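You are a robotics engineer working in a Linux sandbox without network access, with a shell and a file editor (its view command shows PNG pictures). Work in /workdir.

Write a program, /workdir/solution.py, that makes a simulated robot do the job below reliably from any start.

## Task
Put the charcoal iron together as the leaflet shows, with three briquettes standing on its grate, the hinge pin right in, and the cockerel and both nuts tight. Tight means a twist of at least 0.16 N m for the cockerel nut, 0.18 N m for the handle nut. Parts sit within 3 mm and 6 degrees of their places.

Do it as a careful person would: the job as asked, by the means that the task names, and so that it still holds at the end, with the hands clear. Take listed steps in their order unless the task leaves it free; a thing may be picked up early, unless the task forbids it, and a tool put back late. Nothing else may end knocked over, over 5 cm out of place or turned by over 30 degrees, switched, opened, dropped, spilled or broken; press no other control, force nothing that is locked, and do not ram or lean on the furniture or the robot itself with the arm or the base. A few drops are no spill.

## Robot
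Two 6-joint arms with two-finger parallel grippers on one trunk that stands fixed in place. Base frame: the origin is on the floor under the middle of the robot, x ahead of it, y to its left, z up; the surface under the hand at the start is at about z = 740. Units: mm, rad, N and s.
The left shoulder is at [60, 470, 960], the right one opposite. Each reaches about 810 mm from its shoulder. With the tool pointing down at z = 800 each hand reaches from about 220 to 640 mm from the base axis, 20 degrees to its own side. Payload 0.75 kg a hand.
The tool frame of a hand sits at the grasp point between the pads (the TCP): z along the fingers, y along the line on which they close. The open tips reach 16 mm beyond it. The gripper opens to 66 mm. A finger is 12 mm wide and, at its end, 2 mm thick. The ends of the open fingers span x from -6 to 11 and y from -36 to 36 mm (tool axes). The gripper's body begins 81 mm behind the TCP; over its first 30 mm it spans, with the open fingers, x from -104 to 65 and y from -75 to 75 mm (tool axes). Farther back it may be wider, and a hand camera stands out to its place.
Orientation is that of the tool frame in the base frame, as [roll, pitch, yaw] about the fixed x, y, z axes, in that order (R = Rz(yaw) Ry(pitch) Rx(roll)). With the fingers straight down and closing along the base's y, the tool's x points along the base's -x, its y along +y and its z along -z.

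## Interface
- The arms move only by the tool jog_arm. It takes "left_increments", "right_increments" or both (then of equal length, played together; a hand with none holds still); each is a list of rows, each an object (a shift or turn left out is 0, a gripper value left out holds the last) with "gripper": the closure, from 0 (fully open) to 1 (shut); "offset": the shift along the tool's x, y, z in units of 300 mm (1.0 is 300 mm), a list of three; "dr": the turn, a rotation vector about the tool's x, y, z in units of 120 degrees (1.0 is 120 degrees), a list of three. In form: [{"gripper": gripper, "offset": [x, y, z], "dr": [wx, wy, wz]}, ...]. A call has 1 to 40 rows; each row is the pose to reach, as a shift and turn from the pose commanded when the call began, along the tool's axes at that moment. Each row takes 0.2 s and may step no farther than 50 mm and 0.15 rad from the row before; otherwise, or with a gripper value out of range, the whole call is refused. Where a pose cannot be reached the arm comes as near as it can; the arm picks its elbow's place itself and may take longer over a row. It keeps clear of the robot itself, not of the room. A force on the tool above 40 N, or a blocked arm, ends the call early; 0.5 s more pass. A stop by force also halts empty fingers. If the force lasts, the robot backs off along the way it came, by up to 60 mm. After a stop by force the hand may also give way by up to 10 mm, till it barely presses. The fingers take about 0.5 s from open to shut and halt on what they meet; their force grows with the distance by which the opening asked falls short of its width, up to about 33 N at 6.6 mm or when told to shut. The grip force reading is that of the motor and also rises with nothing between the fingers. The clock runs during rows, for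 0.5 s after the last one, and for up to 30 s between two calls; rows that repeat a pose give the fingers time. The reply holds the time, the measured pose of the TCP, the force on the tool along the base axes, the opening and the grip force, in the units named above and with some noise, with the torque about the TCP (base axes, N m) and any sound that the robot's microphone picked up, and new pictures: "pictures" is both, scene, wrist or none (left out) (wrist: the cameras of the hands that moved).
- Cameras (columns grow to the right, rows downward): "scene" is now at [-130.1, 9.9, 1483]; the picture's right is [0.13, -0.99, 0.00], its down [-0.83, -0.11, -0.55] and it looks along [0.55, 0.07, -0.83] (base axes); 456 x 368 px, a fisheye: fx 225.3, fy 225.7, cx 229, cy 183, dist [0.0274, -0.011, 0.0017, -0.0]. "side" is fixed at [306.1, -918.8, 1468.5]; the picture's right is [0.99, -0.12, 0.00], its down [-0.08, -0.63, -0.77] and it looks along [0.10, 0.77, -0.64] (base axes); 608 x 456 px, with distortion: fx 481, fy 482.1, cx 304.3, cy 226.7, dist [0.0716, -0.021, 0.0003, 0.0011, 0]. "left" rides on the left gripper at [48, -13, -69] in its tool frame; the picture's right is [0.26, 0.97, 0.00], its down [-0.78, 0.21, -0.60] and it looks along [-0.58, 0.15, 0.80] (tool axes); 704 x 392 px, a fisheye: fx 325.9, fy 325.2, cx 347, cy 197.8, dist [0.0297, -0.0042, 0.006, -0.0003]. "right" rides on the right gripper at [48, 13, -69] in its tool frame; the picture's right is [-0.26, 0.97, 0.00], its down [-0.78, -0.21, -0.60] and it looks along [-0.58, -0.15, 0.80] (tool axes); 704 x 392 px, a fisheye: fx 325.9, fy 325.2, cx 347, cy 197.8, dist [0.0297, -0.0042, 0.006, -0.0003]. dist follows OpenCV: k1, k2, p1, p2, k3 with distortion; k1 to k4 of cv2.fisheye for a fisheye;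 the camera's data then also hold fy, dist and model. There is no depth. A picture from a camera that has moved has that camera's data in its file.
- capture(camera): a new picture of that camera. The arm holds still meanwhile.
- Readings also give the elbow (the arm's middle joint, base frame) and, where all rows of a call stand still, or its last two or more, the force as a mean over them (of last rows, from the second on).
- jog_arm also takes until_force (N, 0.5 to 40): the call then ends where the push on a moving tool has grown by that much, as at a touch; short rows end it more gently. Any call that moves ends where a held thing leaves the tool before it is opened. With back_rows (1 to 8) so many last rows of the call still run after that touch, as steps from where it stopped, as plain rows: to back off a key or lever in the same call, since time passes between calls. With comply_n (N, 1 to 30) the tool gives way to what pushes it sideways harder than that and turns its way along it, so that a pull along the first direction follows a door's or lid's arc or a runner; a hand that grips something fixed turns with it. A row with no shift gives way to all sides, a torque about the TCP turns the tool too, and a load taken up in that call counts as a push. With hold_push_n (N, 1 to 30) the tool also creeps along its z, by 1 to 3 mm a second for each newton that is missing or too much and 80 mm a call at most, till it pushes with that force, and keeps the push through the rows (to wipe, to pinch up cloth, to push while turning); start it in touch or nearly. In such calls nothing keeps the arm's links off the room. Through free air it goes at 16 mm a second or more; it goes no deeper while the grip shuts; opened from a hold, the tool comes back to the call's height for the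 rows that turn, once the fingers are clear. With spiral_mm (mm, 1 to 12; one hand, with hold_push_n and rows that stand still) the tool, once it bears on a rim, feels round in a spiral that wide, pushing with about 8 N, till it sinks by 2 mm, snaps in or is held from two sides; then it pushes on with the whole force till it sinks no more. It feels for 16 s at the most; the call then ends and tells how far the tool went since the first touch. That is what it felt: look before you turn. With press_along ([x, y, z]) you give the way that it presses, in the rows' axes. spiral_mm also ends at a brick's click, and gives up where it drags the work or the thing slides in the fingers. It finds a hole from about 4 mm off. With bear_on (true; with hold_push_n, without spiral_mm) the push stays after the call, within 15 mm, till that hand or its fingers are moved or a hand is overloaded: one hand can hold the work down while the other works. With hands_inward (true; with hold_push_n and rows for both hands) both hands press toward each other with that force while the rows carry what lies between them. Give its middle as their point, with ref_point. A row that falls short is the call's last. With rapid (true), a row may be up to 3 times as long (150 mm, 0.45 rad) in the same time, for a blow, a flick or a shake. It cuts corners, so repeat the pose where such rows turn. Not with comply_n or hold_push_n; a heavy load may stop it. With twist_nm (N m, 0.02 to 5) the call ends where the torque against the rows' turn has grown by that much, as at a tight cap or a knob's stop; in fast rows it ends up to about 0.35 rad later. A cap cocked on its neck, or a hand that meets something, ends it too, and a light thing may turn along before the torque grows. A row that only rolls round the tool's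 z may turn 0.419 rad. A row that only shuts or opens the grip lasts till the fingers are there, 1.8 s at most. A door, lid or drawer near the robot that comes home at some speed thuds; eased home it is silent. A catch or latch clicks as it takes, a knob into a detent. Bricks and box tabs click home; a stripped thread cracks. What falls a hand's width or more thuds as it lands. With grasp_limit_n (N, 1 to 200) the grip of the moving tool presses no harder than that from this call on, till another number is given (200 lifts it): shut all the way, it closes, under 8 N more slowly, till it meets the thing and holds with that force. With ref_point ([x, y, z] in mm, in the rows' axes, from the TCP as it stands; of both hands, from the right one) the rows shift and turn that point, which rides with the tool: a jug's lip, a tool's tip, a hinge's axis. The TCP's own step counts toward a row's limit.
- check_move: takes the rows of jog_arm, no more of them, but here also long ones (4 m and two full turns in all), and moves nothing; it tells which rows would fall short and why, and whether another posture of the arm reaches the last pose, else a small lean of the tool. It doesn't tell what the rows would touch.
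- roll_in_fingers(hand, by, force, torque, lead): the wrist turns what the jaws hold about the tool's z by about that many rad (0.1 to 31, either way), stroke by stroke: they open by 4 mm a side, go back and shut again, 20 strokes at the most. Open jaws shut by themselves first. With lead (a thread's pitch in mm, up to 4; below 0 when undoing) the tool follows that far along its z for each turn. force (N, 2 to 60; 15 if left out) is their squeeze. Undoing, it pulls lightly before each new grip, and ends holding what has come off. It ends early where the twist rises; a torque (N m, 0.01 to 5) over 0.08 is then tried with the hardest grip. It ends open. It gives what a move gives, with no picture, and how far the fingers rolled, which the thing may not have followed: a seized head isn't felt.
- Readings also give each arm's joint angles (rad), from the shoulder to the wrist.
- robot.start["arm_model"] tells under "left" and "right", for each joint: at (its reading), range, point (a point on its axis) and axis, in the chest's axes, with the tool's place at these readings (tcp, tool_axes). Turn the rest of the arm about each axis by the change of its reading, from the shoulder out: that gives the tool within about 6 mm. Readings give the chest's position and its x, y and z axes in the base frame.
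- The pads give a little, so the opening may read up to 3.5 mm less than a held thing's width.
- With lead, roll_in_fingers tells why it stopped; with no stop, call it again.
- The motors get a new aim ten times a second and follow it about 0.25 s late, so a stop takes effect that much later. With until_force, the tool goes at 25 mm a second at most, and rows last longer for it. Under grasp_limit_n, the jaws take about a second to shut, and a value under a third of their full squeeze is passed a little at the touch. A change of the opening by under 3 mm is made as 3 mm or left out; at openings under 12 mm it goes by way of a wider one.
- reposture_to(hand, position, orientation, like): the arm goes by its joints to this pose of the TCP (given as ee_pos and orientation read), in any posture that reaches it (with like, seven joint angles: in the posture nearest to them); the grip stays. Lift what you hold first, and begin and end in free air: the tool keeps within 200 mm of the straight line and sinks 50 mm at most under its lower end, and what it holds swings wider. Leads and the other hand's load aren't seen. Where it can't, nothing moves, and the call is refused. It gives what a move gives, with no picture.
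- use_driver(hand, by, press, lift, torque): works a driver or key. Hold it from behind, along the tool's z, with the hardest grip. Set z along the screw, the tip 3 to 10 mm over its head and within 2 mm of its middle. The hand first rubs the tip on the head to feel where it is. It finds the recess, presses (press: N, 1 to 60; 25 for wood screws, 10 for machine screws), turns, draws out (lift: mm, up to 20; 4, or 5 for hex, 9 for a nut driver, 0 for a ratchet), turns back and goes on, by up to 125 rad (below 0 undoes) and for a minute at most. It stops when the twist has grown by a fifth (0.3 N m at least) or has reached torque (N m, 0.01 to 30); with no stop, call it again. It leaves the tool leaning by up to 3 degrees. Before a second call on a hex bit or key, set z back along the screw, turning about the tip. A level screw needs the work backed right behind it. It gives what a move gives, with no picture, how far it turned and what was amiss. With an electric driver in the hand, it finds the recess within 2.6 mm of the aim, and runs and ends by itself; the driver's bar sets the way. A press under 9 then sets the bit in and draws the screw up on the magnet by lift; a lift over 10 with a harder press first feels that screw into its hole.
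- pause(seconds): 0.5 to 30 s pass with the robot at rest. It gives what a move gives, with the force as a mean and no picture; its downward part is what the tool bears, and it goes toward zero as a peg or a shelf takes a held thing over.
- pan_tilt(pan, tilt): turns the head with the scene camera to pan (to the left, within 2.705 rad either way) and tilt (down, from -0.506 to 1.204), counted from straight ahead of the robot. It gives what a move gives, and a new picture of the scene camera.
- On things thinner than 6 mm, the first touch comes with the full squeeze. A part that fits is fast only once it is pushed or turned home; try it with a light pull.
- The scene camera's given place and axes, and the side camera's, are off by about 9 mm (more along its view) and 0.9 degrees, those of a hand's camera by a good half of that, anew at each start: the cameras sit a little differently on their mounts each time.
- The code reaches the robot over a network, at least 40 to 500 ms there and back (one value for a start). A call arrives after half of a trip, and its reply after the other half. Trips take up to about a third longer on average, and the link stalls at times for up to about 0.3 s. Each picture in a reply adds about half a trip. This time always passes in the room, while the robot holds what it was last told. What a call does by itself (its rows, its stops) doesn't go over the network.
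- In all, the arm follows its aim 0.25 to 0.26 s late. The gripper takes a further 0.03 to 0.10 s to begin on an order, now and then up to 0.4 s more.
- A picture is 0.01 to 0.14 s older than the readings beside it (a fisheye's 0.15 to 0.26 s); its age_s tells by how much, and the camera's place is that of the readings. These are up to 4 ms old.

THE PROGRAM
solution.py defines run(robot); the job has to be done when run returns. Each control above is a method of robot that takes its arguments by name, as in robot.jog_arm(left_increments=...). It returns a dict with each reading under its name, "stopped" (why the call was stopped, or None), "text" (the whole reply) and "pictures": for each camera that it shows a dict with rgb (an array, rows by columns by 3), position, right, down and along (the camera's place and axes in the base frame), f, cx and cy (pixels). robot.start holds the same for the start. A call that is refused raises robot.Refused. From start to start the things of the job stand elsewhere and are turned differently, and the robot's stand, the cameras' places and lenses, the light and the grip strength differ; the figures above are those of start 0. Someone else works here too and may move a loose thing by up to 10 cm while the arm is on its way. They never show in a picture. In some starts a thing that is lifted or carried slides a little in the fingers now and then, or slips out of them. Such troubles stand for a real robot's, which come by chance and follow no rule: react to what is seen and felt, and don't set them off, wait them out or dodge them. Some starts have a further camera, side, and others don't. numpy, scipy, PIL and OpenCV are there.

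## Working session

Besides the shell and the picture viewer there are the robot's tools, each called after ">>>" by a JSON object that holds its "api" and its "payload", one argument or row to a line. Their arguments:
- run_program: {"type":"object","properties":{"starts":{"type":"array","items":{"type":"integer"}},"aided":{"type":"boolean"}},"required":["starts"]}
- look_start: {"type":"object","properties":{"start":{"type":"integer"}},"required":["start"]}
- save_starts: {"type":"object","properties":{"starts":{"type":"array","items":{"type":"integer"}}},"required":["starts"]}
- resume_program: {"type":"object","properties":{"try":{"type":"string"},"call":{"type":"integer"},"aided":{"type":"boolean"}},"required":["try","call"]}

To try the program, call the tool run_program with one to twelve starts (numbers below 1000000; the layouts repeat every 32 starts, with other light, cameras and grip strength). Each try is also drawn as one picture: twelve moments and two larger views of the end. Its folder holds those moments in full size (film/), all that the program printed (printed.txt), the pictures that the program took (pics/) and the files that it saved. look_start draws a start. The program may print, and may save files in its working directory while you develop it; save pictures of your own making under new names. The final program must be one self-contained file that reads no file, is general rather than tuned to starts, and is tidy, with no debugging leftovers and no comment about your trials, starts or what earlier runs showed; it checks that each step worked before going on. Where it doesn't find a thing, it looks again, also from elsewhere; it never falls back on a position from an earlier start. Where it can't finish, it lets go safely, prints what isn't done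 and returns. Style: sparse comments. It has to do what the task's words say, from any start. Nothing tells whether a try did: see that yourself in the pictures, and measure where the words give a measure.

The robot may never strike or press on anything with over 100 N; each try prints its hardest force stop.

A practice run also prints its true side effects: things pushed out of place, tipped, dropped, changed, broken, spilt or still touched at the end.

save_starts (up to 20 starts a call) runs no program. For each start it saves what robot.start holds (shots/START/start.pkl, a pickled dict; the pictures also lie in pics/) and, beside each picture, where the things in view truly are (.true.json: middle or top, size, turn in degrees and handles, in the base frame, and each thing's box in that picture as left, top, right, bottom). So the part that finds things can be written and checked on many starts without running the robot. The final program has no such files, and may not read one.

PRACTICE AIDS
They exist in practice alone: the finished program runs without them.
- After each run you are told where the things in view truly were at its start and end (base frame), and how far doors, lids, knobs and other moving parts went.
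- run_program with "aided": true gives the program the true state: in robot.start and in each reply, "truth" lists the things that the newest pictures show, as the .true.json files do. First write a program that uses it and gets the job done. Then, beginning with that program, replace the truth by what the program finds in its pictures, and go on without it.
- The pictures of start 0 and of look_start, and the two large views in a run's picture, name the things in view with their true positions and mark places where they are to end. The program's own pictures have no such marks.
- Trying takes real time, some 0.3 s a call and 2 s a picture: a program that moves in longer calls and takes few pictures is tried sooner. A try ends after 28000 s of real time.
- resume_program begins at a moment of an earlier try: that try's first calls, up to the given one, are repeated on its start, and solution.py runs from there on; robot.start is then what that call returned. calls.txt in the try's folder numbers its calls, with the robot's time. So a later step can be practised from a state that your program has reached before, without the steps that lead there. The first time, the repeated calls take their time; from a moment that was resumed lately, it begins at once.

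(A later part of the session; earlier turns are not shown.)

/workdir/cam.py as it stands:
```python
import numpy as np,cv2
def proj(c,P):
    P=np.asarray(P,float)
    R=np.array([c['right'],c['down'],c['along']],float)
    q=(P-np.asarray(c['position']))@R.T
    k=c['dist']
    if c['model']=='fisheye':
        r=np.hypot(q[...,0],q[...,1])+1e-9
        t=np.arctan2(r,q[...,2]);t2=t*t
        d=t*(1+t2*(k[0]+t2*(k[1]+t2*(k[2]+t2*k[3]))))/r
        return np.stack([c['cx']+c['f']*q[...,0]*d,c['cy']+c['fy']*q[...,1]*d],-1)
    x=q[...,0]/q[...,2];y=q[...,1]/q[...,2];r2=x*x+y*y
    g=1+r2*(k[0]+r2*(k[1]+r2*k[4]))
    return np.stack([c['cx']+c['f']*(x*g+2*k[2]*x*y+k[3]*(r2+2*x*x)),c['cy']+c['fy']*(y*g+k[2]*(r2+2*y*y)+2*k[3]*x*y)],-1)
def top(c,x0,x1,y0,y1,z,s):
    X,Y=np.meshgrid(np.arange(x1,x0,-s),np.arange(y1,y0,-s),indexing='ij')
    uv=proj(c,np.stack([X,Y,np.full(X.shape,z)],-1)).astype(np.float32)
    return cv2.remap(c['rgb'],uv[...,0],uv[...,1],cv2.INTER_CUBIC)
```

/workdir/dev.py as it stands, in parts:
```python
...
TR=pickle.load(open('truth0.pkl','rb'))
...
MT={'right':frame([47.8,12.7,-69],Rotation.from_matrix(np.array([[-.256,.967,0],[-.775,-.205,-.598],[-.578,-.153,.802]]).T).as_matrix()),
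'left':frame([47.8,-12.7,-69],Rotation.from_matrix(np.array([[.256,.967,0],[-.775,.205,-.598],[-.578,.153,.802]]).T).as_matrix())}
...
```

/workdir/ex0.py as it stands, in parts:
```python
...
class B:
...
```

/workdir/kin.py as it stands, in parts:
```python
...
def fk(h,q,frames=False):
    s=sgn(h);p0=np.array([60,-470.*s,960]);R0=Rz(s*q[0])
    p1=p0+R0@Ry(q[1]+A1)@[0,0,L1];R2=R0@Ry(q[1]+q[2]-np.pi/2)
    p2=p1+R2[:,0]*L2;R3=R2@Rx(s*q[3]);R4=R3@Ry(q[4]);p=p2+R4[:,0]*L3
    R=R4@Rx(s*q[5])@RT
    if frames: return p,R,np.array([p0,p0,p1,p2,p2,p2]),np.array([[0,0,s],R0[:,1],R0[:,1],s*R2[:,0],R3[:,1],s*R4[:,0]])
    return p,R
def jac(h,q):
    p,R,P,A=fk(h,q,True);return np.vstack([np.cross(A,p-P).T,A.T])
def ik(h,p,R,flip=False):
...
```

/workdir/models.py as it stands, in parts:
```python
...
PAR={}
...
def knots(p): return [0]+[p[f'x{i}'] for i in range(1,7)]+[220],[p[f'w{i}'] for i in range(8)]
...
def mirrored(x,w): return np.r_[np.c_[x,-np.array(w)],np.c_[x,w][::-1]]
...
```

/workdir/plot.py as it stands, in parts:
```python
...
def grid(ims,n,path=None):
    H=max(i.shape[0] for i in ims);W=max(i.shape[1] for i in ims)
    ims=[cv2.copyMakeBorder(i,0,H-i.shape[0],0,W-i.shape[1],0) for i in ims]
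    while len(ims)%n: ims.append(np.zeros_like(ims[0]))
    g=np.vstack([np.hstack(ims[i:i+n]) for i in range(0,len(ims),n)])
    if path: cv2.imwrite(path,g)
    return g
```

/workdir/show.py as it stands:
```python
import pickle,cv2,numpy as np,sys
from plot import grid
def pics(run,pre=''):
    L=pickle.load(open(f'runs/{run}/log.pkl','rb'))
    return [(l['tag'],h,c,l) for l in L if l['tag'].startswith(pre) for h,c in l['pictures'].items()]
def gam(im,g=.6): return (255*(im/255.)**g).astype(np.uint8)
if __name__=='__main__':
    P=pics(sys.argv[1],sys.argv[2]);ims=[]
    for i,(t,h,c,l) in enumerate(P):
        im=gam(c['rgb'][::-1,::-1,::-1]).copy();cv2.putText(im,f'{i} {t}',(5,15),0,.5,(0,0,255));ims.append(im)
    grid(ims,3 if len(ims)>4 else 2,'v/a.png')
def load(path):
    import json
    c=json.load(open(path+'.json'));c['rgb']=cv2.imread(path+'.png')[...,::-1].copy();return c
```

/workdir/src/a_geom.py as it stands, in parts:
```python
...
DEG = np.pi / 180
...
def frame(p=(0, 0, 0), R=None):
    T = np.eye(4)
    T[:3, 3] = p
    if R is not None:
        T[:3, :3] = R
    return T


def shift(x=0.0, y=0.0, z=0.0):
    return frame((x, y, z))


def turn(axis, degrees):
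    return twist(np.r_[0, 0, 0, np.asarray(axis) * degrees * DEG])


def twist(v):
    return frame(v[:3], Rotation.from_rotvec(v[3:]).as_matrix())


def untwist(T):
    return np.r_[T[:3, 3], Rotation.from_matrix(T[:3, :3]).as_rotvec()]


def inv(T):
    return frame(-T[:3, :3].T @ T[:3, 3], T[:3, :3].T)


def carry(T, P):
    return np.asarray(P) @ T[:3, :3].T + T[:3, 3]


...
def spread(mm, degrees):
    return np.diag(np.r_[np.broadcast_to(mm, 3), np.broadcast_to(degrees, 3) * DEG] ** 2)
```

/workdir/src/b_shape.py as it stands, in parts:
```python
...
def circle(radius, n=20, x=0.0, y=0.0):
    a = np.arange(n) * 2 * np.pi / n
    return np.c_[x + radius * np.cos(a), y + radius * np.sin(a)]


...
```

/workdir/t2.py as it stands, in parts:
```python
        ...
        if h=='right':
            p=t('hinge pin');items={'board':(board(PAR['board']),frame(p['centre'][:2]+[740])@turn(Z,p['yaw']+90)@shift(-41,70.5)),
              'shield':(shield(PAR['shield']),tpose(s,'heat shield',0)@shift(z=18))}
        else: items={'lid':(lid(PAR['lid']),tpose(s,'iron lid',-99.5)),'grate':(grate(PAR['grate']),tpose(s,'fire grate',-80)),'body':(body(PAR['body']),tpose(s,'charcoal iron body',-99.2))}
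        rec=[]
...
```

```bash
cd /workdir && cat > t3.py <<'E'
exec(open('dev.py').read())
import kin,sys
from scipy.optimize import least_squares
K=pickle.load(open('kin.pkl','rb'))
def FK(h,q): p,R=kin.fk(h,q);return frame(p,R)
def tau(h,q):
    p,R,P,A=kin.fk(h,q,True)
    pts=[(0.79,(P[1]*.32+P[2]*.68),2),(.32,P[2]+(P[3]-P[2])*.35,3),(.41,P[2]+(P[3]-P[2])*.84,4),(.115,P[3]+R[:,2]*47,5),(.7,p+R@[-5,0,-95],6)]
    return np.array([sum(m*9.81e-3*np.cross(c-P[j],-Z)@A[j] for m,c,n in pts if j<n) for j in range(6)])
for (s,h),d in K.items():
    rec=[r for r in d['rec'] if r['fits']];names=list(d['items'])
    print('==',s,h,'read vs fk',np.abs([untwist(inv(FK(h,r['q']))@r['Tr']) for r in rec]).mean(0)*[1,1,1,57,57,57])
    ta=np.array([tau(h,r['q']) for r in rec])
    L={(i,k):np.linalg.cholesky(np.linalg.inv(np.linalg.inv(f[1]+np.eye(6)*1e-4)+spread(.1,.03))).T for i,r in enumerate(rec) for k,f in r['fits'].items()}
    def model(x,i):
        q=rec[i]['q'];dq=(x[:6]+x[6:12]*ta[i]+x[12:18]*np.tanh(ta[i]/.02)+x[24+6*len(names)+6*i:][:6])*DEG
        return rec[i]['Tr']@inv(FK(h,q))@FK(h,q+dq)
    def res(x,sg=.3):
        out=[x[:6]/3,x[6:12]/[.01,1,1,3,3,3],x[12:18]/.7,x[18:21]/1,x[21:24]/.4,x[24+6*len(names):]/sg]
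        W={}
        for j,k in enumerate(names):
            u=x[24+6*j:30+6*j];W[k]=d['items'][k]@twist(u*[1,1,1,DEG,DEG,DEG]);out.append(u/[3,3,.3,.1,.1,2])
        for i,r in enumerate(rec):
            C=model(x,i)@d['M']@twist(x[18:24]*[1,1,1,DEG,DEG,DEG])
            for k,f in r['fits'].items():
                e=L[i,k]@untwist(inv(f[0])@inv(C)@W[k]);out.append(e/np.sqrt(1+e@e/60))
        return np.concatenate(out)
    x=np.zeros(24+6*len(names)+6*len(rec))
    for it in range(7):
        r0=res(x) ;n0=24+6*len(names)
        if it==0:
            import scipy.sparse as sp
        J=np.zeros((len(r0),len(x)))
        for j in range(n0): y=x.copy();y[j]+=1e-4;J[:,j]=(res(y)-r0)/1e-4
        own=np.r_[[-1]*24,np.repeat(np.arange(len(rec)),6),[-1]*(6*len(names)),np.concatenate([[i]*(6*len(r['fits'])) for i,r in enumerate(rec)])]
        for j in range(6):
            y=x.copy();y[n0+j::6]+=1e-4;dr=(res(y)-r0)/1e-4
            for i in range(len(rec)): J[own==i,n0+6*i+j]=dr[own==i]
        x-=np.linalg.solve(J.T@J,J.T@r0)
    sd=np.sqrt(np.diag(np.linalg.inv(J.T@J)))
    for n,a in(('off',0),('flex',6),('play',12),('mount',18)): print(n,x[a:a+6],sd[a:a+6])
    print('parts',x[24:n0],'chi',r0@r0/len(r0))
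    N=x[n0:].reshape(-1,6);k=np.array([r['tag']=='k' for r in rec]);print('noise sd',N[k].std(0))
    E=np.array([kin.jac(h,r['q'])[:3]@n*DEG for r,n in zip(rec,N)]);print('tcp res sd',E[k].std(0),'small',E[~k].std(0))
    for r,n in zip(rec,N):
        if r['tag']!='k' and s==11: print(r['tag'],n-N[~k].mean(0),(r['q']-kin.ik(h,*r['cmd']))/DEG)
    print('total err',np.array([untwist(inv(r['Tr'])@model(x,i))*[1,1,1,57,57,57] for i,r in enumerate(rec)])[-1],'tau',ta[-1])
E
time python3 t3.py
```

```text
== 11 right read vs fk [1.64 0.53 2.21 0.03 0.05 0.07]
off [-0.64 -0.91  0.51  2.97 -1.35 -1.7 ] [0.83 1.4  1.75 1.9  0.67 1.73]
flex [ 0.    0.03 -0.04 -0.38  1.   -0.05] [0.01 0.16 0.54 2.04 1.95 3.  ]
play [ 0.   -0.05  0.03 -0.09  0.08 -0.12] [0.7  0.68 0.69 0.46 0.34 0.59]
mount [ 0.12 -0.3  -0.27  0.08  0.02 -0.04] [0.89 0.91 0.95 0.29 0.31 0.38]
parts [-0.09  0.01  0.    0.   -0.   -0.69  0.07 -0.25 -0.01 -0.   -0.   -0.03] chi 6.064348005192722
noise sd [0.02 0.02 0.01 0.01 0.01 0.  ]
tcp res sd [0.15 0.13 0.17] small [0.01 0.02 0.01]
j01 [-0. -0. -0. -0.  0. -0.] [ 0.23  0.51 -0.06  0.52 -0.02 -0.31]
j0-1 [ 0.  0.  0.  0. -0. -0.] [-0.22  0.33  0.17  0.4  -0.31 -0.08]
j11 [-0.  0.  0. -0.  0.  0.] [-0.05  0.85  0.17  0.4  -0.08 -0.2 ]
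j1-1 [-0.  0.  0. -0.  0. -0.] [-0.05 -0.64  0.17  0.4  -0.02 -0.03]
j21 [ 0. -0. -0.  0. -0. -0.] [-0.05 -0.47  0.34  0.4  -0.08 -0.2 ]
j2-1 [-0. -0. -0. -0.  0.  0.] [ 0.06 -0.47 -0.11  0.4  -0.2  -0.2 ]
j31 [-0. -0.  0. -0.  0.  0.] [ 0.06 -0.35 -0.06  0.4  -0.08 -0.2 ]
j3-1 [-0.  0.  0. -0.  0.  0.] [ 0.06 -0.35 -0.06  0.29 -0.02 -0.31]
j41 [ 0. -0. -0.  0. -0. -0.] [ 0.06 -0.35 -0.06  0.52  0.49 -0.43]
j4-1 [ 0.  0. -0.  0. -0. -0.] [ 0.06 -0.35 -0.06  0.4  -0.08 -0.2 ]
j51 [-0. -0.  0. -0.  0.  0.] [ 0.06 -0.35 -0.06  0.29 -0.08  0.32]
j5-1 [-0. -0. -0.  0. -0.  0.] [ 0.06 -0.35  0.06  0.17 -0.08 -0.31]
total err [-2.98  4.14 -3.62 -2.43 -1.58  0.63] tau [ 0.    5.99  3.15 -0.    0.04  0.  ]
== 11 left read vs fk [0.39 0.35 0.26 0.05 0.04 0.07]
off [-1.32 -7.29  6.15 -5.02  5.81 -8.92] [0.36 0.96 1.76 0.23 0.31 0.75]
flex [ 0.   -3.35  1.84  7.8  -6.55 -0.23] [0.01 0.17 0.51 1.33 1.79 2.99]
play [ 0.   -0.4   0.33  2.42 -1.86 -0.67] [0.7  0.68 0.69 0.2  0.24 0.47]
mount [ 0.69 -1.75  2.11 -1.47  0.6   0.53] [0.68 0.69 0.82 0.17 0.25 0.33]
parts [ -2.85 -13.04   0.84   0.1   -0.26  -5.96  -7.69  -3.23  -0.93   0.09   0.25   1.78   5.59  -7.35   0.21   0.06   0.01  -3.62] chi 6.197220862415351
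noise sd [0.25 0.18 0.2  0.15 0.16 0.13]
tcp res sd [1.59 1.52 1.66] small [0.44 0.63 0.52]
j01 [ 0.08  0.03 -0.    0.03 -0.07 -0.05] [ 0.24  0.34 -0.21  0.17  0.01  0.  ]
j0-1 [-0.11  0.01  0.01 -0.13  0.01  0.01] [-0.04  0.34 -0.15  0.17  0.01  0.  ]
j11 [ 0.07  0.03 -0.05 -0.   -0.04 -0.05] [ 0.07  0.4  -0.15  0.17  0.12  0.  ]
j1-1 [ 0.03  0.03  0.03 -0.01  0.01 -0.02] [ 0.07 -0.46 -0.15  0.17  0.12  0.  ]
j21 [ 0.06  0.03 -0.03  0.06 -0.05 -0.06] [ 0.07 -0.4   0.48  0.17  0.12 -0.06]
j2-1 [ 0.07 -0.16 -0.13  0.06 -0.02  0.01] [ 0.07 -0.29 -0.33  0.17 -0.05 -0.06]
j31 [-0.15  0.05  0.   -0.12  0.    0.03] [-0.04 -0.17 -0.21  0.57  0.01 -0.4 ]
j3-1 [-0.09  0.02 -0.05 -0.17  0.03  0.02] [ 0.07 -0.06 -0.15  0.29  0.01 -0.17]
j41 [ 0.04  0.13  0.09 -0.03 -0.   -0.08] [ 0.13 -0.06 -0.15  0.29  0.12 -0.17]
j4-1 [-0.09 -0.06  0.    0.01  0.04  0.06] [ 0.07 -0.17 -0.04  0.29 -0.28 -0.17]
j51 [ 0.07 -0.06  0.06  0.17  0.03  0.05] [ 0.07 -0.17 -0.04  0.29 -0.28  0.12]
j5-1 [ 0.03 -0.04  0.07  0.13  0.07  0.07] [ 0.07 -0.17  0.08  0.29 -0.28 -0.06]
total err [ 77.29  24.87 -10.87  -4.81  -1.9    9.31] tau [ 0.    3.23  3.41 -0.    0.04  0.  ]
== 16 right read vs fk [0.32 0.25 0.55 0.06 0.09 0.07]
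off [-1.02 -0.02 -0.95 -1.64  0.73  0.52] [0.59 1.62 1.92 1.48 1.74 1.3 ]
flex [ 0.    0.34  0.12 -1.64 -1.2  -0.04] [0.01 0.27 0.58 2.26 1.92 3.  ]
play [ 0.   -0.   -0.05 -0.3  -0.17 -0.1 ] [0.7  0.69 0.69 0.49 0.35 0.61]
mount [-0.05 -0.07 -0.06 -0.01 -0.11 -0.06] [0.91 0.92 0.96 0.29 0.31 0.37]
parts [-0.56 -0.55 -0.01  0.01  0.    0.28 -0.37  0.18  0.   -0.    0.   -0.24] chi 5.856096784541869
noise sd [0.02 0.01 0.02 0.01 0.01 0.01]
tcp res sd [0.17 0.11 0.14] small [0.02 0.01 0.02]
total err [  0.67 -10.73   8.23   1.27   1.64   0.57] tau [ 0.    5.3   3.03 -0.    0.04  0.  ]
== 16 left read vs fk [0.41 0.34 0.21 0.08 0.06 0.05]
off [ 0.75  0.39 -0.69 -1.03 -0.09  0.14] [0.57 1.81 2.16 1.25 0.8  1.06]
flex [ 0.    0.11 -0.09 -0.8  -0.73 -0.05] [0.01 0.23 0.65 2.45 2.23 3.  ]
play [ 0.    0.02 -0.04 -0.17  0.15 -0.11] [0.7  0.69 0.69 0.44 0.36 0.65]
mount [-0.01 -0.18  0.04  0.03 -0.03 -0.02] [0.93 0.92 0.96 0.3  0.34 0.38]
parts [ 0.29  0.11  0.01 -0.   -0.   -0.4  -0.05  0.59 -0.01  0.    0.   -0.12  0.54  0.51  0.01 -0.   -0.    0.57] chi 6.931035579067218
noise sd [0.03 0.02 0.02 0.01 0.01 0.01]
tcp res sd [0.14 0.26 0.2 ] small [0.07 0.09 0.02]
total err [-5.02 -2.04  1.57 -0.92 -0.04  1.02] tau [ 0.    5.51  3.5  -0.    0.04  0.  ]
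real	0m9.433s
user	0m12.266s
sys	0m0.075s
```

```bash
cd /workdir && sed -i 's|out.append(e/np.sqrt(1+e@e/60))|out.append(e*WT.get((i,k),1));EE[i,k]=e@e|; s|    def model(x,i):|    WT={};EE={}\n    def model(x,i):|; s|        r0=res(x) ;n0|        res(x)\n        if it>2: WT.update({k:1/np.sqrt(1+e/30) for k,e in EE.items()})\n        r0=res(x) ;n0|' t3.py && time python3 t3.py
```

```text
== 11 right read vs fk [1.64 0.53 2.21 0.03 0.05 0.07]
off [-1.37 -1.09  1.49  3.91 -0.22 -2.56] [0.26 0.81 1.19 0.11 0.15 0.4 ]
flex [ 0.    0.11 -0.36 -0.11 -0.34 -0.14] [0.01 0.06 0.33 0.71 0.8  2.99]
play [ 0.   -0.06  0.08 -0.01  0.03 -0.23] [0.7  0.68 0.68 0.16 0.12 0.22]
mount [ 0.91 -0.91 -3.67 -0.31 -0.14 -0.31] [0.48 0.47 0.61 0.07 0.23 0.3 ]
parts [-0.89  0.41  0.09 -0.04 -0.1  -0.74  0.39  0.16 -0.07 -0.11 -0.05 -0.01] chi 0.20971473634753326
noise sd [0.12 0.08 0.12 0.08 0.08 0.09]
tcp res sd [0.86 0.58 0.59] small [0.11 0.09 0.08]
j01 [-0.01  0.03 -0.06  0.01  0.04 -0.03] [ 0.23  0.51 -0.06  0.52 -0.02 -0.31]
j0-1 [ 0.    0.02 -0.01  0.01 -0.03 -0.01] [-0.22  0.33  0.17  0.4  -0.31 -0.08]
j11 [-0.03  0.05 -0.04  0.04 -0.01 -0.06] [-0.05  0.85  0.17  0.4  -0.08 -0.2 ]
j1-1 [-0.01  0.01  0.01 -0.   -0.01 -0.01] [-0.05 -0.64  0.17  0.4  -0.02 -0.03]
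j21 [ 0.02  0.02 -0.04 -0.01  0.01  0.02] [-0.05 -0.47  0.34  0.4  -0.08 -0.2 ]
j2-1 [-0.   -0.02  0.02 -0.    0.01 -0.02] [ 0.06 -0.47 -0.11  0.4  -0.2  -0.2 ]
j31 [ 0.01 -0.02  0.01 -0.01  0.03  0.04] [ 0.06 -0.35 -0.06  0.4  -0.08 -0.2 ]
j3-1 [-0.01 -0.03  0.04  0.   -0.02 -0.02] [ 0.06 -0.35 -0.06  0.29 -0.02 -0.31]
j41 [ 0.02 -0.02  0.03  0.01 -0.02  0.02] [ 0.06 -0.35 -0.06  0.52  0.49 -0.43]
j4-1 [ 0.    0.02 -0.02 -0.    0.01 -0.  ] [ 0.06 -0.35 -0.06  0.4  -0.08 -0.2 ]
j51 [ 0.01 -0.03  0.04 -0.03 -0.01  0.05] [ 0.06 -0.35 -0.06  0.29 -0.08  0.32]
j5-1 [-0.   -0.02  0.01  0.    0.    0.01] [ 0.06 -0.35  0.06  0.17 -0.08 -0.31]
total err [ 0.95  2.03 -1.8  -3.2  -0.33  0.98] tau [ 0.    5.99  3.15 -0.    0.04  0.  ]
== 11 left read vs fk [0.39 0.35 0.26 0.05 0.04 0.07]
off [ 0.37 -0.12 -0.26 -1.18  1.06 -1.9 ] [0.28 0.76 1.45 0.09 0.17 0.42]
flex [ 0.   -0.01  0.11 -0.43  0.09 -0.08] [0.01 0.07 0.4  0.97 1.14 2.99]
play [ 0.   -0.01 -0.01  0.02 -0.06 -0.2 ] [0.7  0.68 0.69 0.14 0.13 0.3 ]
mount [ 0.08 -0.75  0.08 -0.22  0.08  0.09] [0.43 0.44 0.62 0.06 0.23 0.3 ]
parts [-0.65 -3.27  0.21  0.02 -0.02  0.02  0.5  -2.81 -0.32  0.04  0.08  0.01 -0.42 -2.92  0.14  0.03  0.01 -0.31] chi 0.1954877080498613
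noise sd [0.06 0.06 0.08 0.03 0.05 0.07]
tcp res sd [0.35 0.28 0.27] small [0.12 0.09 0.13]
j01 [ 0.    0.    0.02  0.01 -0.05 -0.02] [ 0.24  0.34 -0.21  0.17  0.01  0.  ]
j0-1 [-0.01 -0.02  0.01 -0.03  0.01 -0.01] [-0.04  0.34 -0.15  0.17  0.01  0.  ]
j11 [ 0.01  0.04 -0.03  0.01 -0.02  0.01] [ 0.07  0.4  -0.15  0.17  0.12  0.  ]
j1-1 [ 0.01  0.01  0.   -0.   -0.    0.  ] [ 0.07 -0.46 -0.15  0.17  0.12  0.  ]
j21 [-0.03  0.04 -0.01  0.03 -0.03 -0.04] [ 0.07 -0.4   0.48  0.17  0.12 -0.06]
j2-1 [ 0.03 -0.04 -0.02 -0.01  0.03  0.02] [ 0.07 -0.29 -0.33  0.17 -0.05 -0.06]
j31 [-0.03  0.02 -0.01 -0.   -0.01  0.  ] [-0.04 -0.17 -0.21  0.57  0.01 -0.4 ]
j3-1 [ 0.03  0.05 -0.06 -0.04  0.04  0.07] [ 0.07 -0.06 -0.15  0.29  0.01 -0.17]
j41 [-0.03  0.02  0.02  0.02 -0.02 -0.06] [ 0.13 -0.06 -0.15  0.29  0.12 -0.17]
j4-1 [-0.02 -0.05  0.01 -0.    0.04 -0.02] [ 0.07 -0.17 -0.04  0.29 -0.28 -0.17]
j51 [ 0.01 -0.04  0.04  0.02 -0.01  0.01] [ 0.07 -0.17 -0.04  0.29 -0.28  0.12]
j5-1 [ 0.02 -0.04  0.03  0.    0.01  0.03] [ 0.07 -0.17  0.08  0.29 -0.28 -0.06]
total err [ 4.18  2.21 -0.39 -1.08  0.88  2.75] tau [ 0.    3.23  3.41 -0.    0.04  0.  ]
== 16 right read vs fk [0.32 0.25 0.55 0.06 0.09 0.07]
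off [-0.37 -0.81  1.05  2.44 -3.33 -1.13] [0.25 0.8  1.08 0.12 0.15 0.4 ]
flex [ 0.    0.08 -0.1   0.34 -0.46 -0.12] [0.01 0.07 0.29 0.75 0.76 2.99]
play [ 0.   -0.04  0.06  0.01 -0.01 -0.17] [0.7  0.68 0.68 0.16 0.12 0.21]
mount [ 0.5  -0.24 -1.78 -0.29 -0.06 -0.19] [0.44 0.47 0.59 0.06 0.23 0.3 ]
parts [ 4.66  0.93  0.13 -0.   -0.    0.39 -4.08  5.67 -0.03 -0.11 -0.1   0.06] chi 0.14156364226063933
noise sd [0.16 0.07 0.14 0.07 0.12 0.08]
tcp res sd [0.67 1.04 0.63] small [0.08 0.12 0.13]
total err [-7.27  4.26  0.56 -1.86 -2.98  0.75] tau [ 0.    5.3   3.03 -0.    0.04  0.  ]
== 16 left read vs fk [0.41 0.34 0.21 0.08 0.06 0.05]
off [-0.42 -0.5   0.47  1.02 -0.   -0.27] [0.2  0.83 1.83 0.09 0.16 0.42]
flex [ 0.    0.01  0.01 -0.27 -1.21 -0.03] [0.01 0.07 0.52 0.98 1.14 2.99]
play [ 0.   -0.03  0.03 -0.04  0.06 -0.09] [0.7  0.68 0.69 0.15 0.14 0.3 ]
mount [-0.05 -0.35 -0.25 -0.3   0.1   0.08] [0.44 0.48 0.66 0.07 0.24 0.3 ]
parts [ 0.52 -0.97  0.23  0.08 -0.1  -0.05  0.75  0.45 -0.29  0.08 -0.04  0.01  0.35 -0.65  0.15  0.13 -0.1   0.3 ] chi 0.25251201287113006
noise sd [0.07 0.07 0.08 0.04 0.09 0.07]
tcp res sd [0.38 0.41 0.46] small [0.13 0.14 0.15]
total err [ 2.58 -0.54 -0.98  0.91  0.1  -0.57] tau [ 0.    5.51  3.5  -0.    0.04  0.  ]
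real	0m9.793s
user	0m12.584s
sys	0m0.107s
```

```bash
cd /workdir && cat > t4.py <<'E'
exec(open('dev.py').read())
import kin
for h in('left','right'):
    A=[];B=[];C=[]
    for s in range(34):
        st=pickle.load(open(f'shots/{s}/start.pkl','rb'));c=st['pictures'][h]
        E=frame(st[h+'_ee_pos'],Rotation.from_euler('xyz',st[h+'_orientation']).as_matrix())
        P=frame(c['position'],Rotation.from_matrix(np.array([c['right'],c['down'],c['along']]).T).as_matrix())
        A.append(untwist(inv(MT[h])@inv(E)@P)*[1,1,1,57.3,57.3,57.3])
        q=np.array(st[h+'_joint angles'])[[0,1,3,4,5,6]];B.append(untwist(inv(frame(*kin.fk(h,q)))@E)*[1,1,1,57.3,57.3,57.3])
        m=st['arm_model'][h];q=np.array(m['at'])[[0,1,3,4,5,6]];C.append(np.r_[st['chest position'],np.ravel(st['chest axes'])[[1,2,5]]*57.3,m['point'][1],kin.fk(h,q)[0]-m['tcp']-[0,0,960]])
    for M in(A,B,C): M=np.array(M);print(h,M.mean(0),M.std(0))
    print(np.array(A)[[0,11,16]])
print(st['text'])
L=pickle.load(open('runs/010_start11/log.pkl','rb'))
print(L[5]['text'])
E
python3 t4.py
```

```text
left [ 0.01 -0.09  0.26  0.09  0.   -0.02] [0.44 0.35 0.3  0.07 0.06 0.05]
left [-0.04  0.03 -0.05 -0.01 -0.05 -0.05] [0.23 0.28 0.27 0.06 0.06 0.06]
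left [  0.02  -0.01 959.97   0.01   0.     0.    60.   470.     0.    -0.08   0.    -0.06] [0.1  0.11 0.1  0.01 0.   0.   0.   0.   0.   0.03 0.03 0.04]
[[-0.05 -0.41 -0.06  0.08  0.08 -0.01]
 [-0.29 -0.16  0.19  0.1   0.   -0.03]
 [-0.25 -0.1   0.36 -0.07 -0.05 -0.05]]
right [-0.01  0.27 -0.01  0.08 -0.    0.01] [0.46 0.42 1.33 0.06 0.07 0.06]
right [-0.06  0.02  0.    0.01 -0.04  0.04] [0.27 0.28 0.31 0.07 0.05 0.06]
right [   0.02   -0.01  959.97    0.01    0.      0.     60.   -470.      0.     -0.07    0.     -0.05] [0.1  0.11 0.1  0.01 0.   0.   0.   0.   0.   0.04 0.02 0.04]
[[ 0.67  0.03 -0.34  0.07  0.06  0.02]
 [-0.03 -0.34  2.55  0.06 -0.07  0.  ]
 [-0.51 -0.01 -0.61 -0.02  0.07  0.11]]
time: 0.0
left_ee_pos: [271.9, 98.1, 1067.5]
left_orientation: [3.128, -0.007, 3.138]
left_wrist_force: [-0.3, 0.3, -0.2]
left_ft_torque: [0.0, -0.05, 0.0]
left_finger_gap: 66.1
left_gripper_force: 0.2
left_joint angles: [1.052, 0.255, 0.0, 1.21, 0.0, 1.695, 1.049]
left_elbow: [126.1, 354.0, 1235.0]
right_ee_pos: [307.1, -174.5, 1057.7]
right_orientation: [-3.13, -0.009, 3.14]
right_wrist_force: [0.8, -0.2, -0.6]
right_ft_torque: [0.01, -0.01, 0.0]
right_finger_gap: 66.1
right_gripper_force: 0.0
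right_joint angles: [0.874, 0.098, 0.0, 1.459, 0.0, 1.602, 0.876]
right_elbow: [117.1, -402.1, 1253.1]
chest position: [0.2, -0.0, 960.1]
chest axes: [[1.0, 0.0, 0.0], [0.0, 1.0, 0.0], [0.0, 0.0, 1.0]]
head pan, tilt: [-0.342, 0.761]
time: 9.8
left_ee_pos: [384.4, 310.2, 1069.1]
left_orientation: [3.134, -0.016, 3.14]
left_wrist_force: [-0.5, 0.6, -0.4]
left_mean force: [-0.01, 0.2, 0.3]
left_ft_torque: [0.07, 0.05, 0.0]
left_finger_gap: 65.9
left_gripper_force: 0.1
left_joint angles: [0.457, 0.017, 0.0, 1.518, 0.002, 1.621, 0.456]
left_elbow: [117.9, 441.0, 1258.8]
right_ee_pos: [377.4, -201.9, 848.1]
right_orientation: [-3.131, 0.016, -0.386]
right_wrist_force: [-1.6, -1.1, -2.8]
right_mean force: [-1.19, -0.93, -2.37]
right_ft_torque: [0.08, -0.17, 0.07]
right_finger_gap: 65.9
right_gripper_force: 0.1
right_joint angles: [0.693, 0.382, 0.0, 1.785, 0.021, 0.974, -2.077]
right_elbow: [189.0, -363.1, 1216.0]
right joints allow a turn about the tool's z of: [5.061, -0.873]
chest position: [-0.1, 0.0, 960.1]
chest axes: [[1.0, 0.0, 0.0], [0.0, 1.0, 0.0], [0.0, 0.0, 1.0]]
head pan, tilt: [-0.171, 1.063]
```

```bash
cd /workdir
cat > t4.py <<'E'
exec(open('dev.py').read())
ims=[]
for s in range(32):
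    k=.36;im=np.full((230,460,3),255,np.uint8);P=lambda p:np.int32(np.c_[230-np.asarray(p)[:,1]*k,(800-np.asarray(p)[:,0])*k])
    for sg in(1,-1): cv2.circle(im,tuple(P([[60,470*sg]])[0]),int(560*k),(200,200,200))
    cv2.line(im,*map(tuple,P([[240,-700],[240,700]])),(150,150,150))
    def poly(T,o,c): cv2.fillPoly(im,[P(carry(T,np.c_[o,np.zeros(len(o))]))],c,16)
    rect=lambda a,b:np.array([[a,b],[-a,b],[-a,-b],[a,-b]])
    for t in sorted(TR[s],key=lambda t:t['name']!='hinge pin'):
        T=frame(t['centre'])@turn(Z,t['yaw']);n=t['name']
        if n=='hinge pin': poly(T@turn(Z,90)@shift(-41,70.5),rect(80,125),(150,200,230));poly(T,rect(4,52),(0,0,0))
        elif n in('charcoal iron body','iron lid'): poly(T@shift(-99),np.r_[mirrored(*knots(PAR['lid'])),[[-21,42],[-21,-42]]],(60,60,60) if 'body' in n else (150,150,150))
        elif n=='air shutter': poly(T,rect(22,21),(0,140,255))
        elif n=='cockerel nut': poly(T,rect(20,27),(200,0,200))
        else: poly(T,rect(t['size'][0]/2,t['size'][1]/2),{'wooden handle':(0,0,200),'heat shield':(0,180,200),'handle nut':(0,160,0),'fire grate':(190,150,150)}.get(n,(200,80,0) if 'sleeve' in n else (0,0,0)))
    cv2.putText(im,str(s),(3,14),0,.5,(0,0,255));cv2.rectangle(im,(0,0),(459,229),(0,0,0));ims.append(im)
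grid(ims,4,'v/a.png')
E
python3 t4.py
```

```text
(no output)
```

View /workdir/v/a.png

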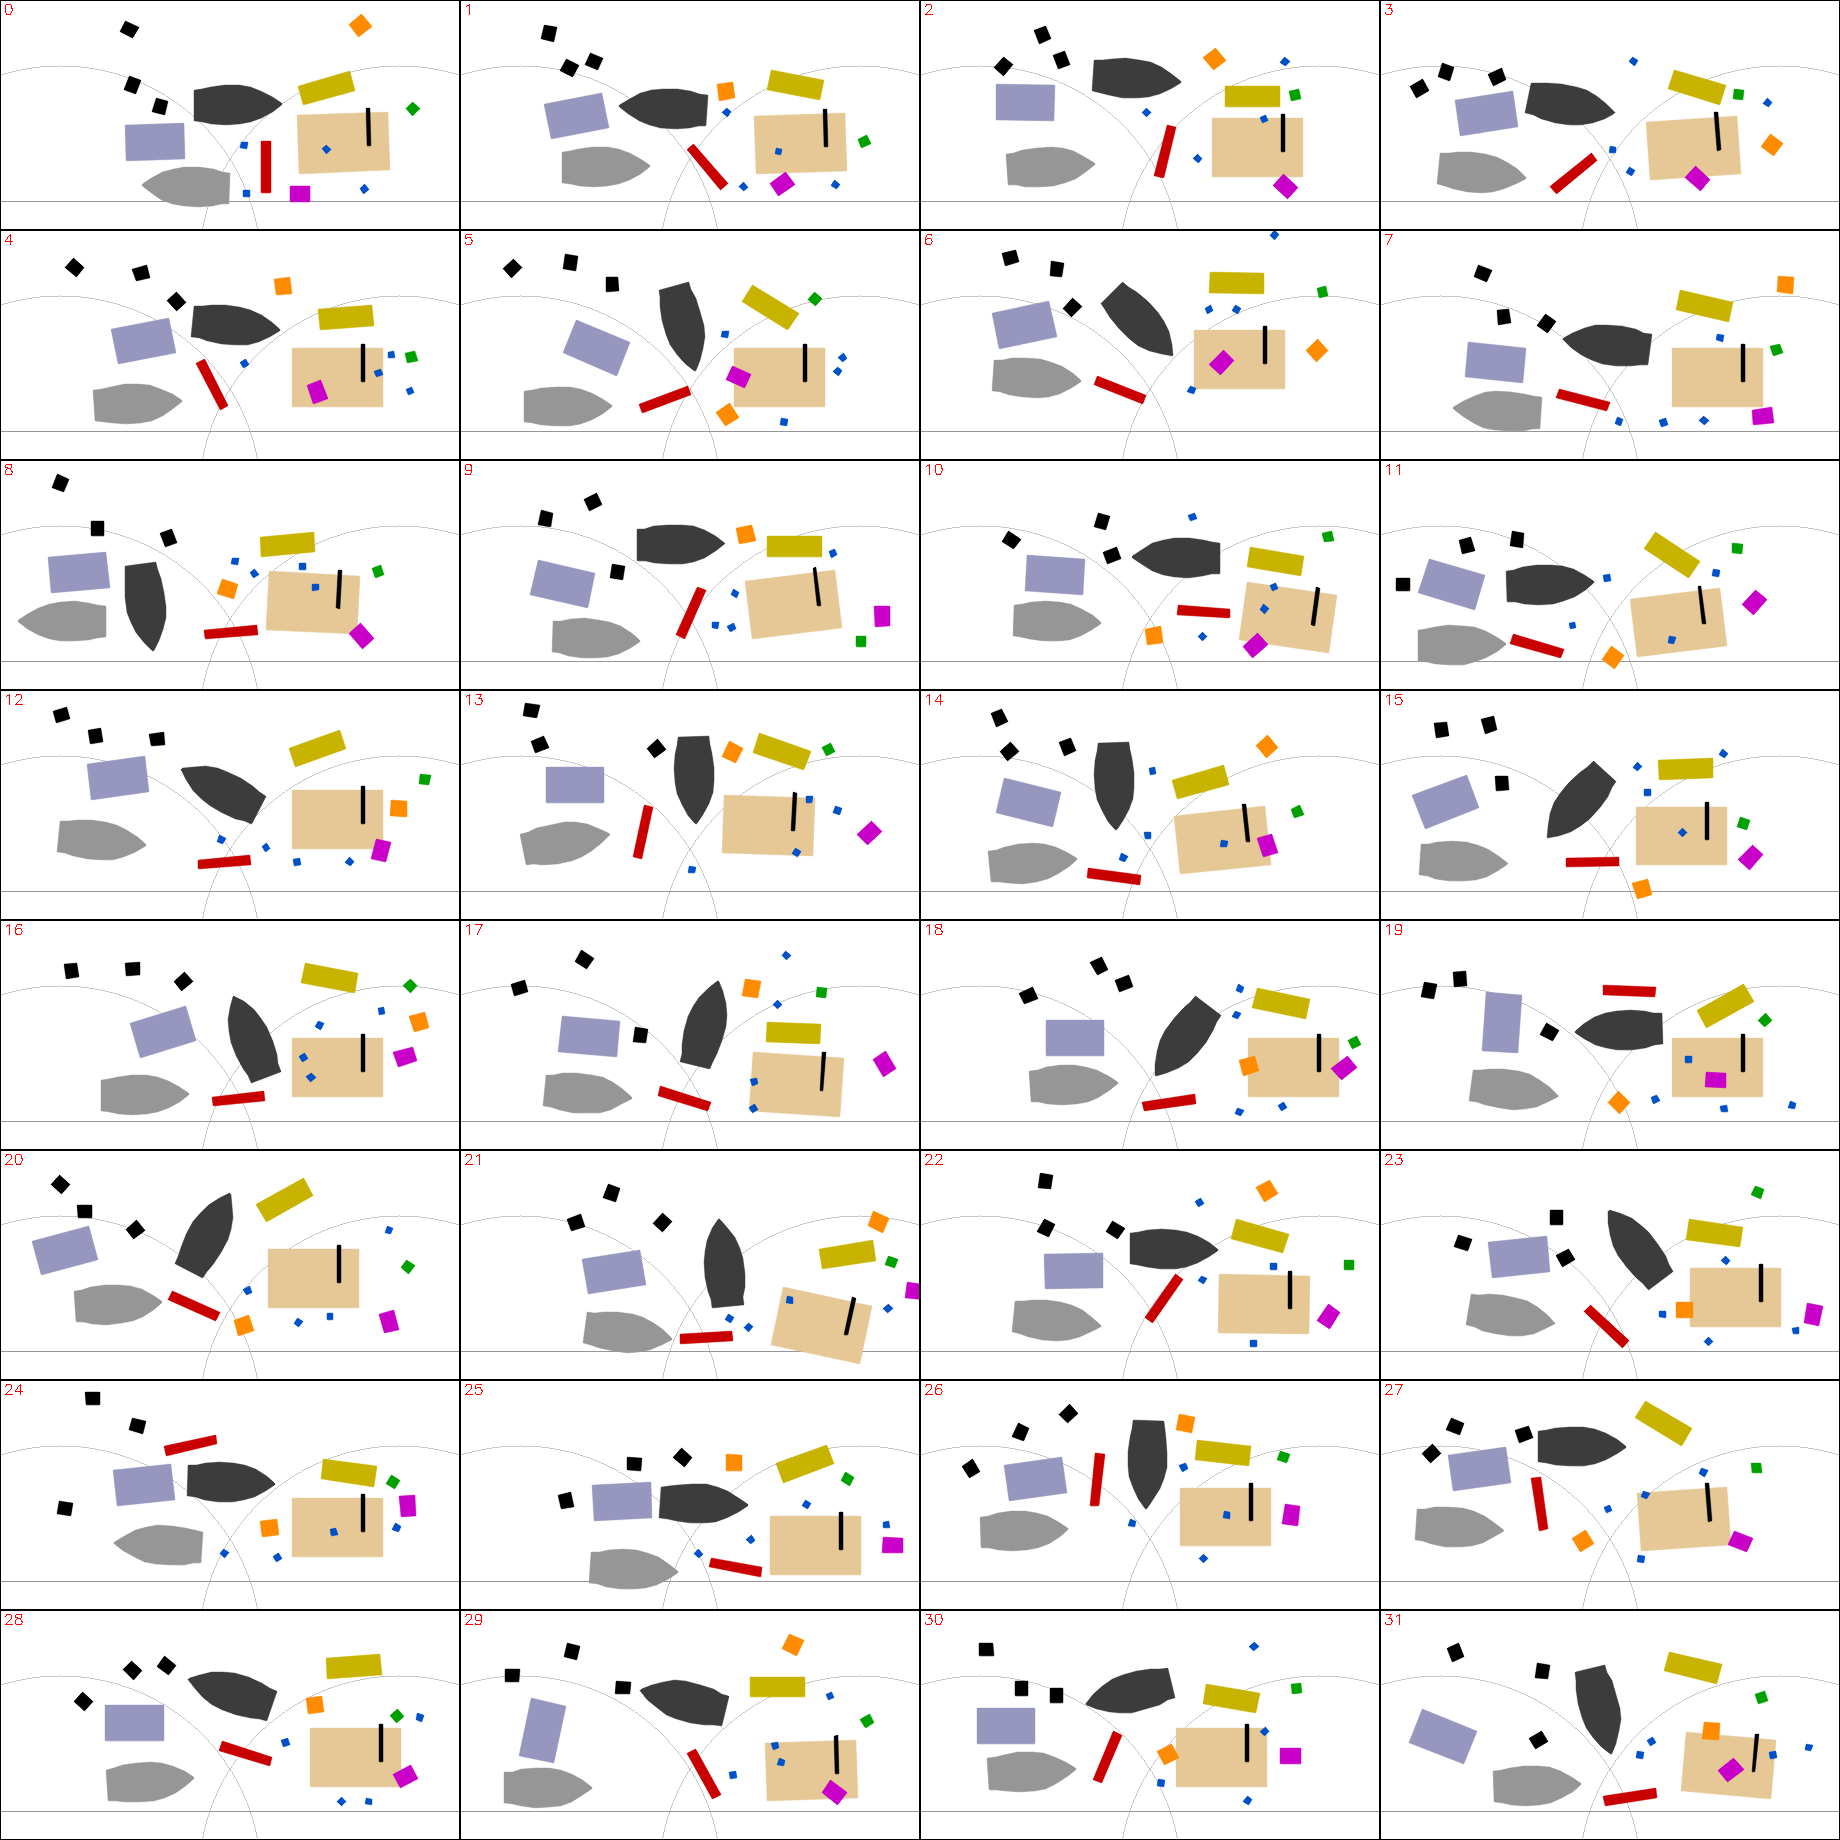

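```bash
cd /workdir && cat > t4.py <<'E'
exec(open('dev.py').read())
import cam
ims=[]
for s in (0,5,10):
    st=pickle.load(open(f'shots/{s}/start.pkl','rb'))
    for n in('side','scene'):
        c=st['pictures'][n];z=1.5 if n=='side' else 1.9
        im=cv2.resize(gam(c['rgb'])[...,::-1],None,fx=z,fy=z,interpolation=cv2.INTER_CUBIC)
        for x,zz,col in((200,833,(0,0,255)),(150,833,(0,255,255)),(240,740,(255,0,0)),(700,740,(0,160,0))):
            for u in cam.proj(c,[[x,y,zz] for y in range(-600,601,50)]): cv2.circle(im,tuple(np.int32(u*z)),2,col,-1)
        ims.append(im)
grid(ims,2,'v/a.png')
E
python3 t4.py
```

```text
(no output)
```

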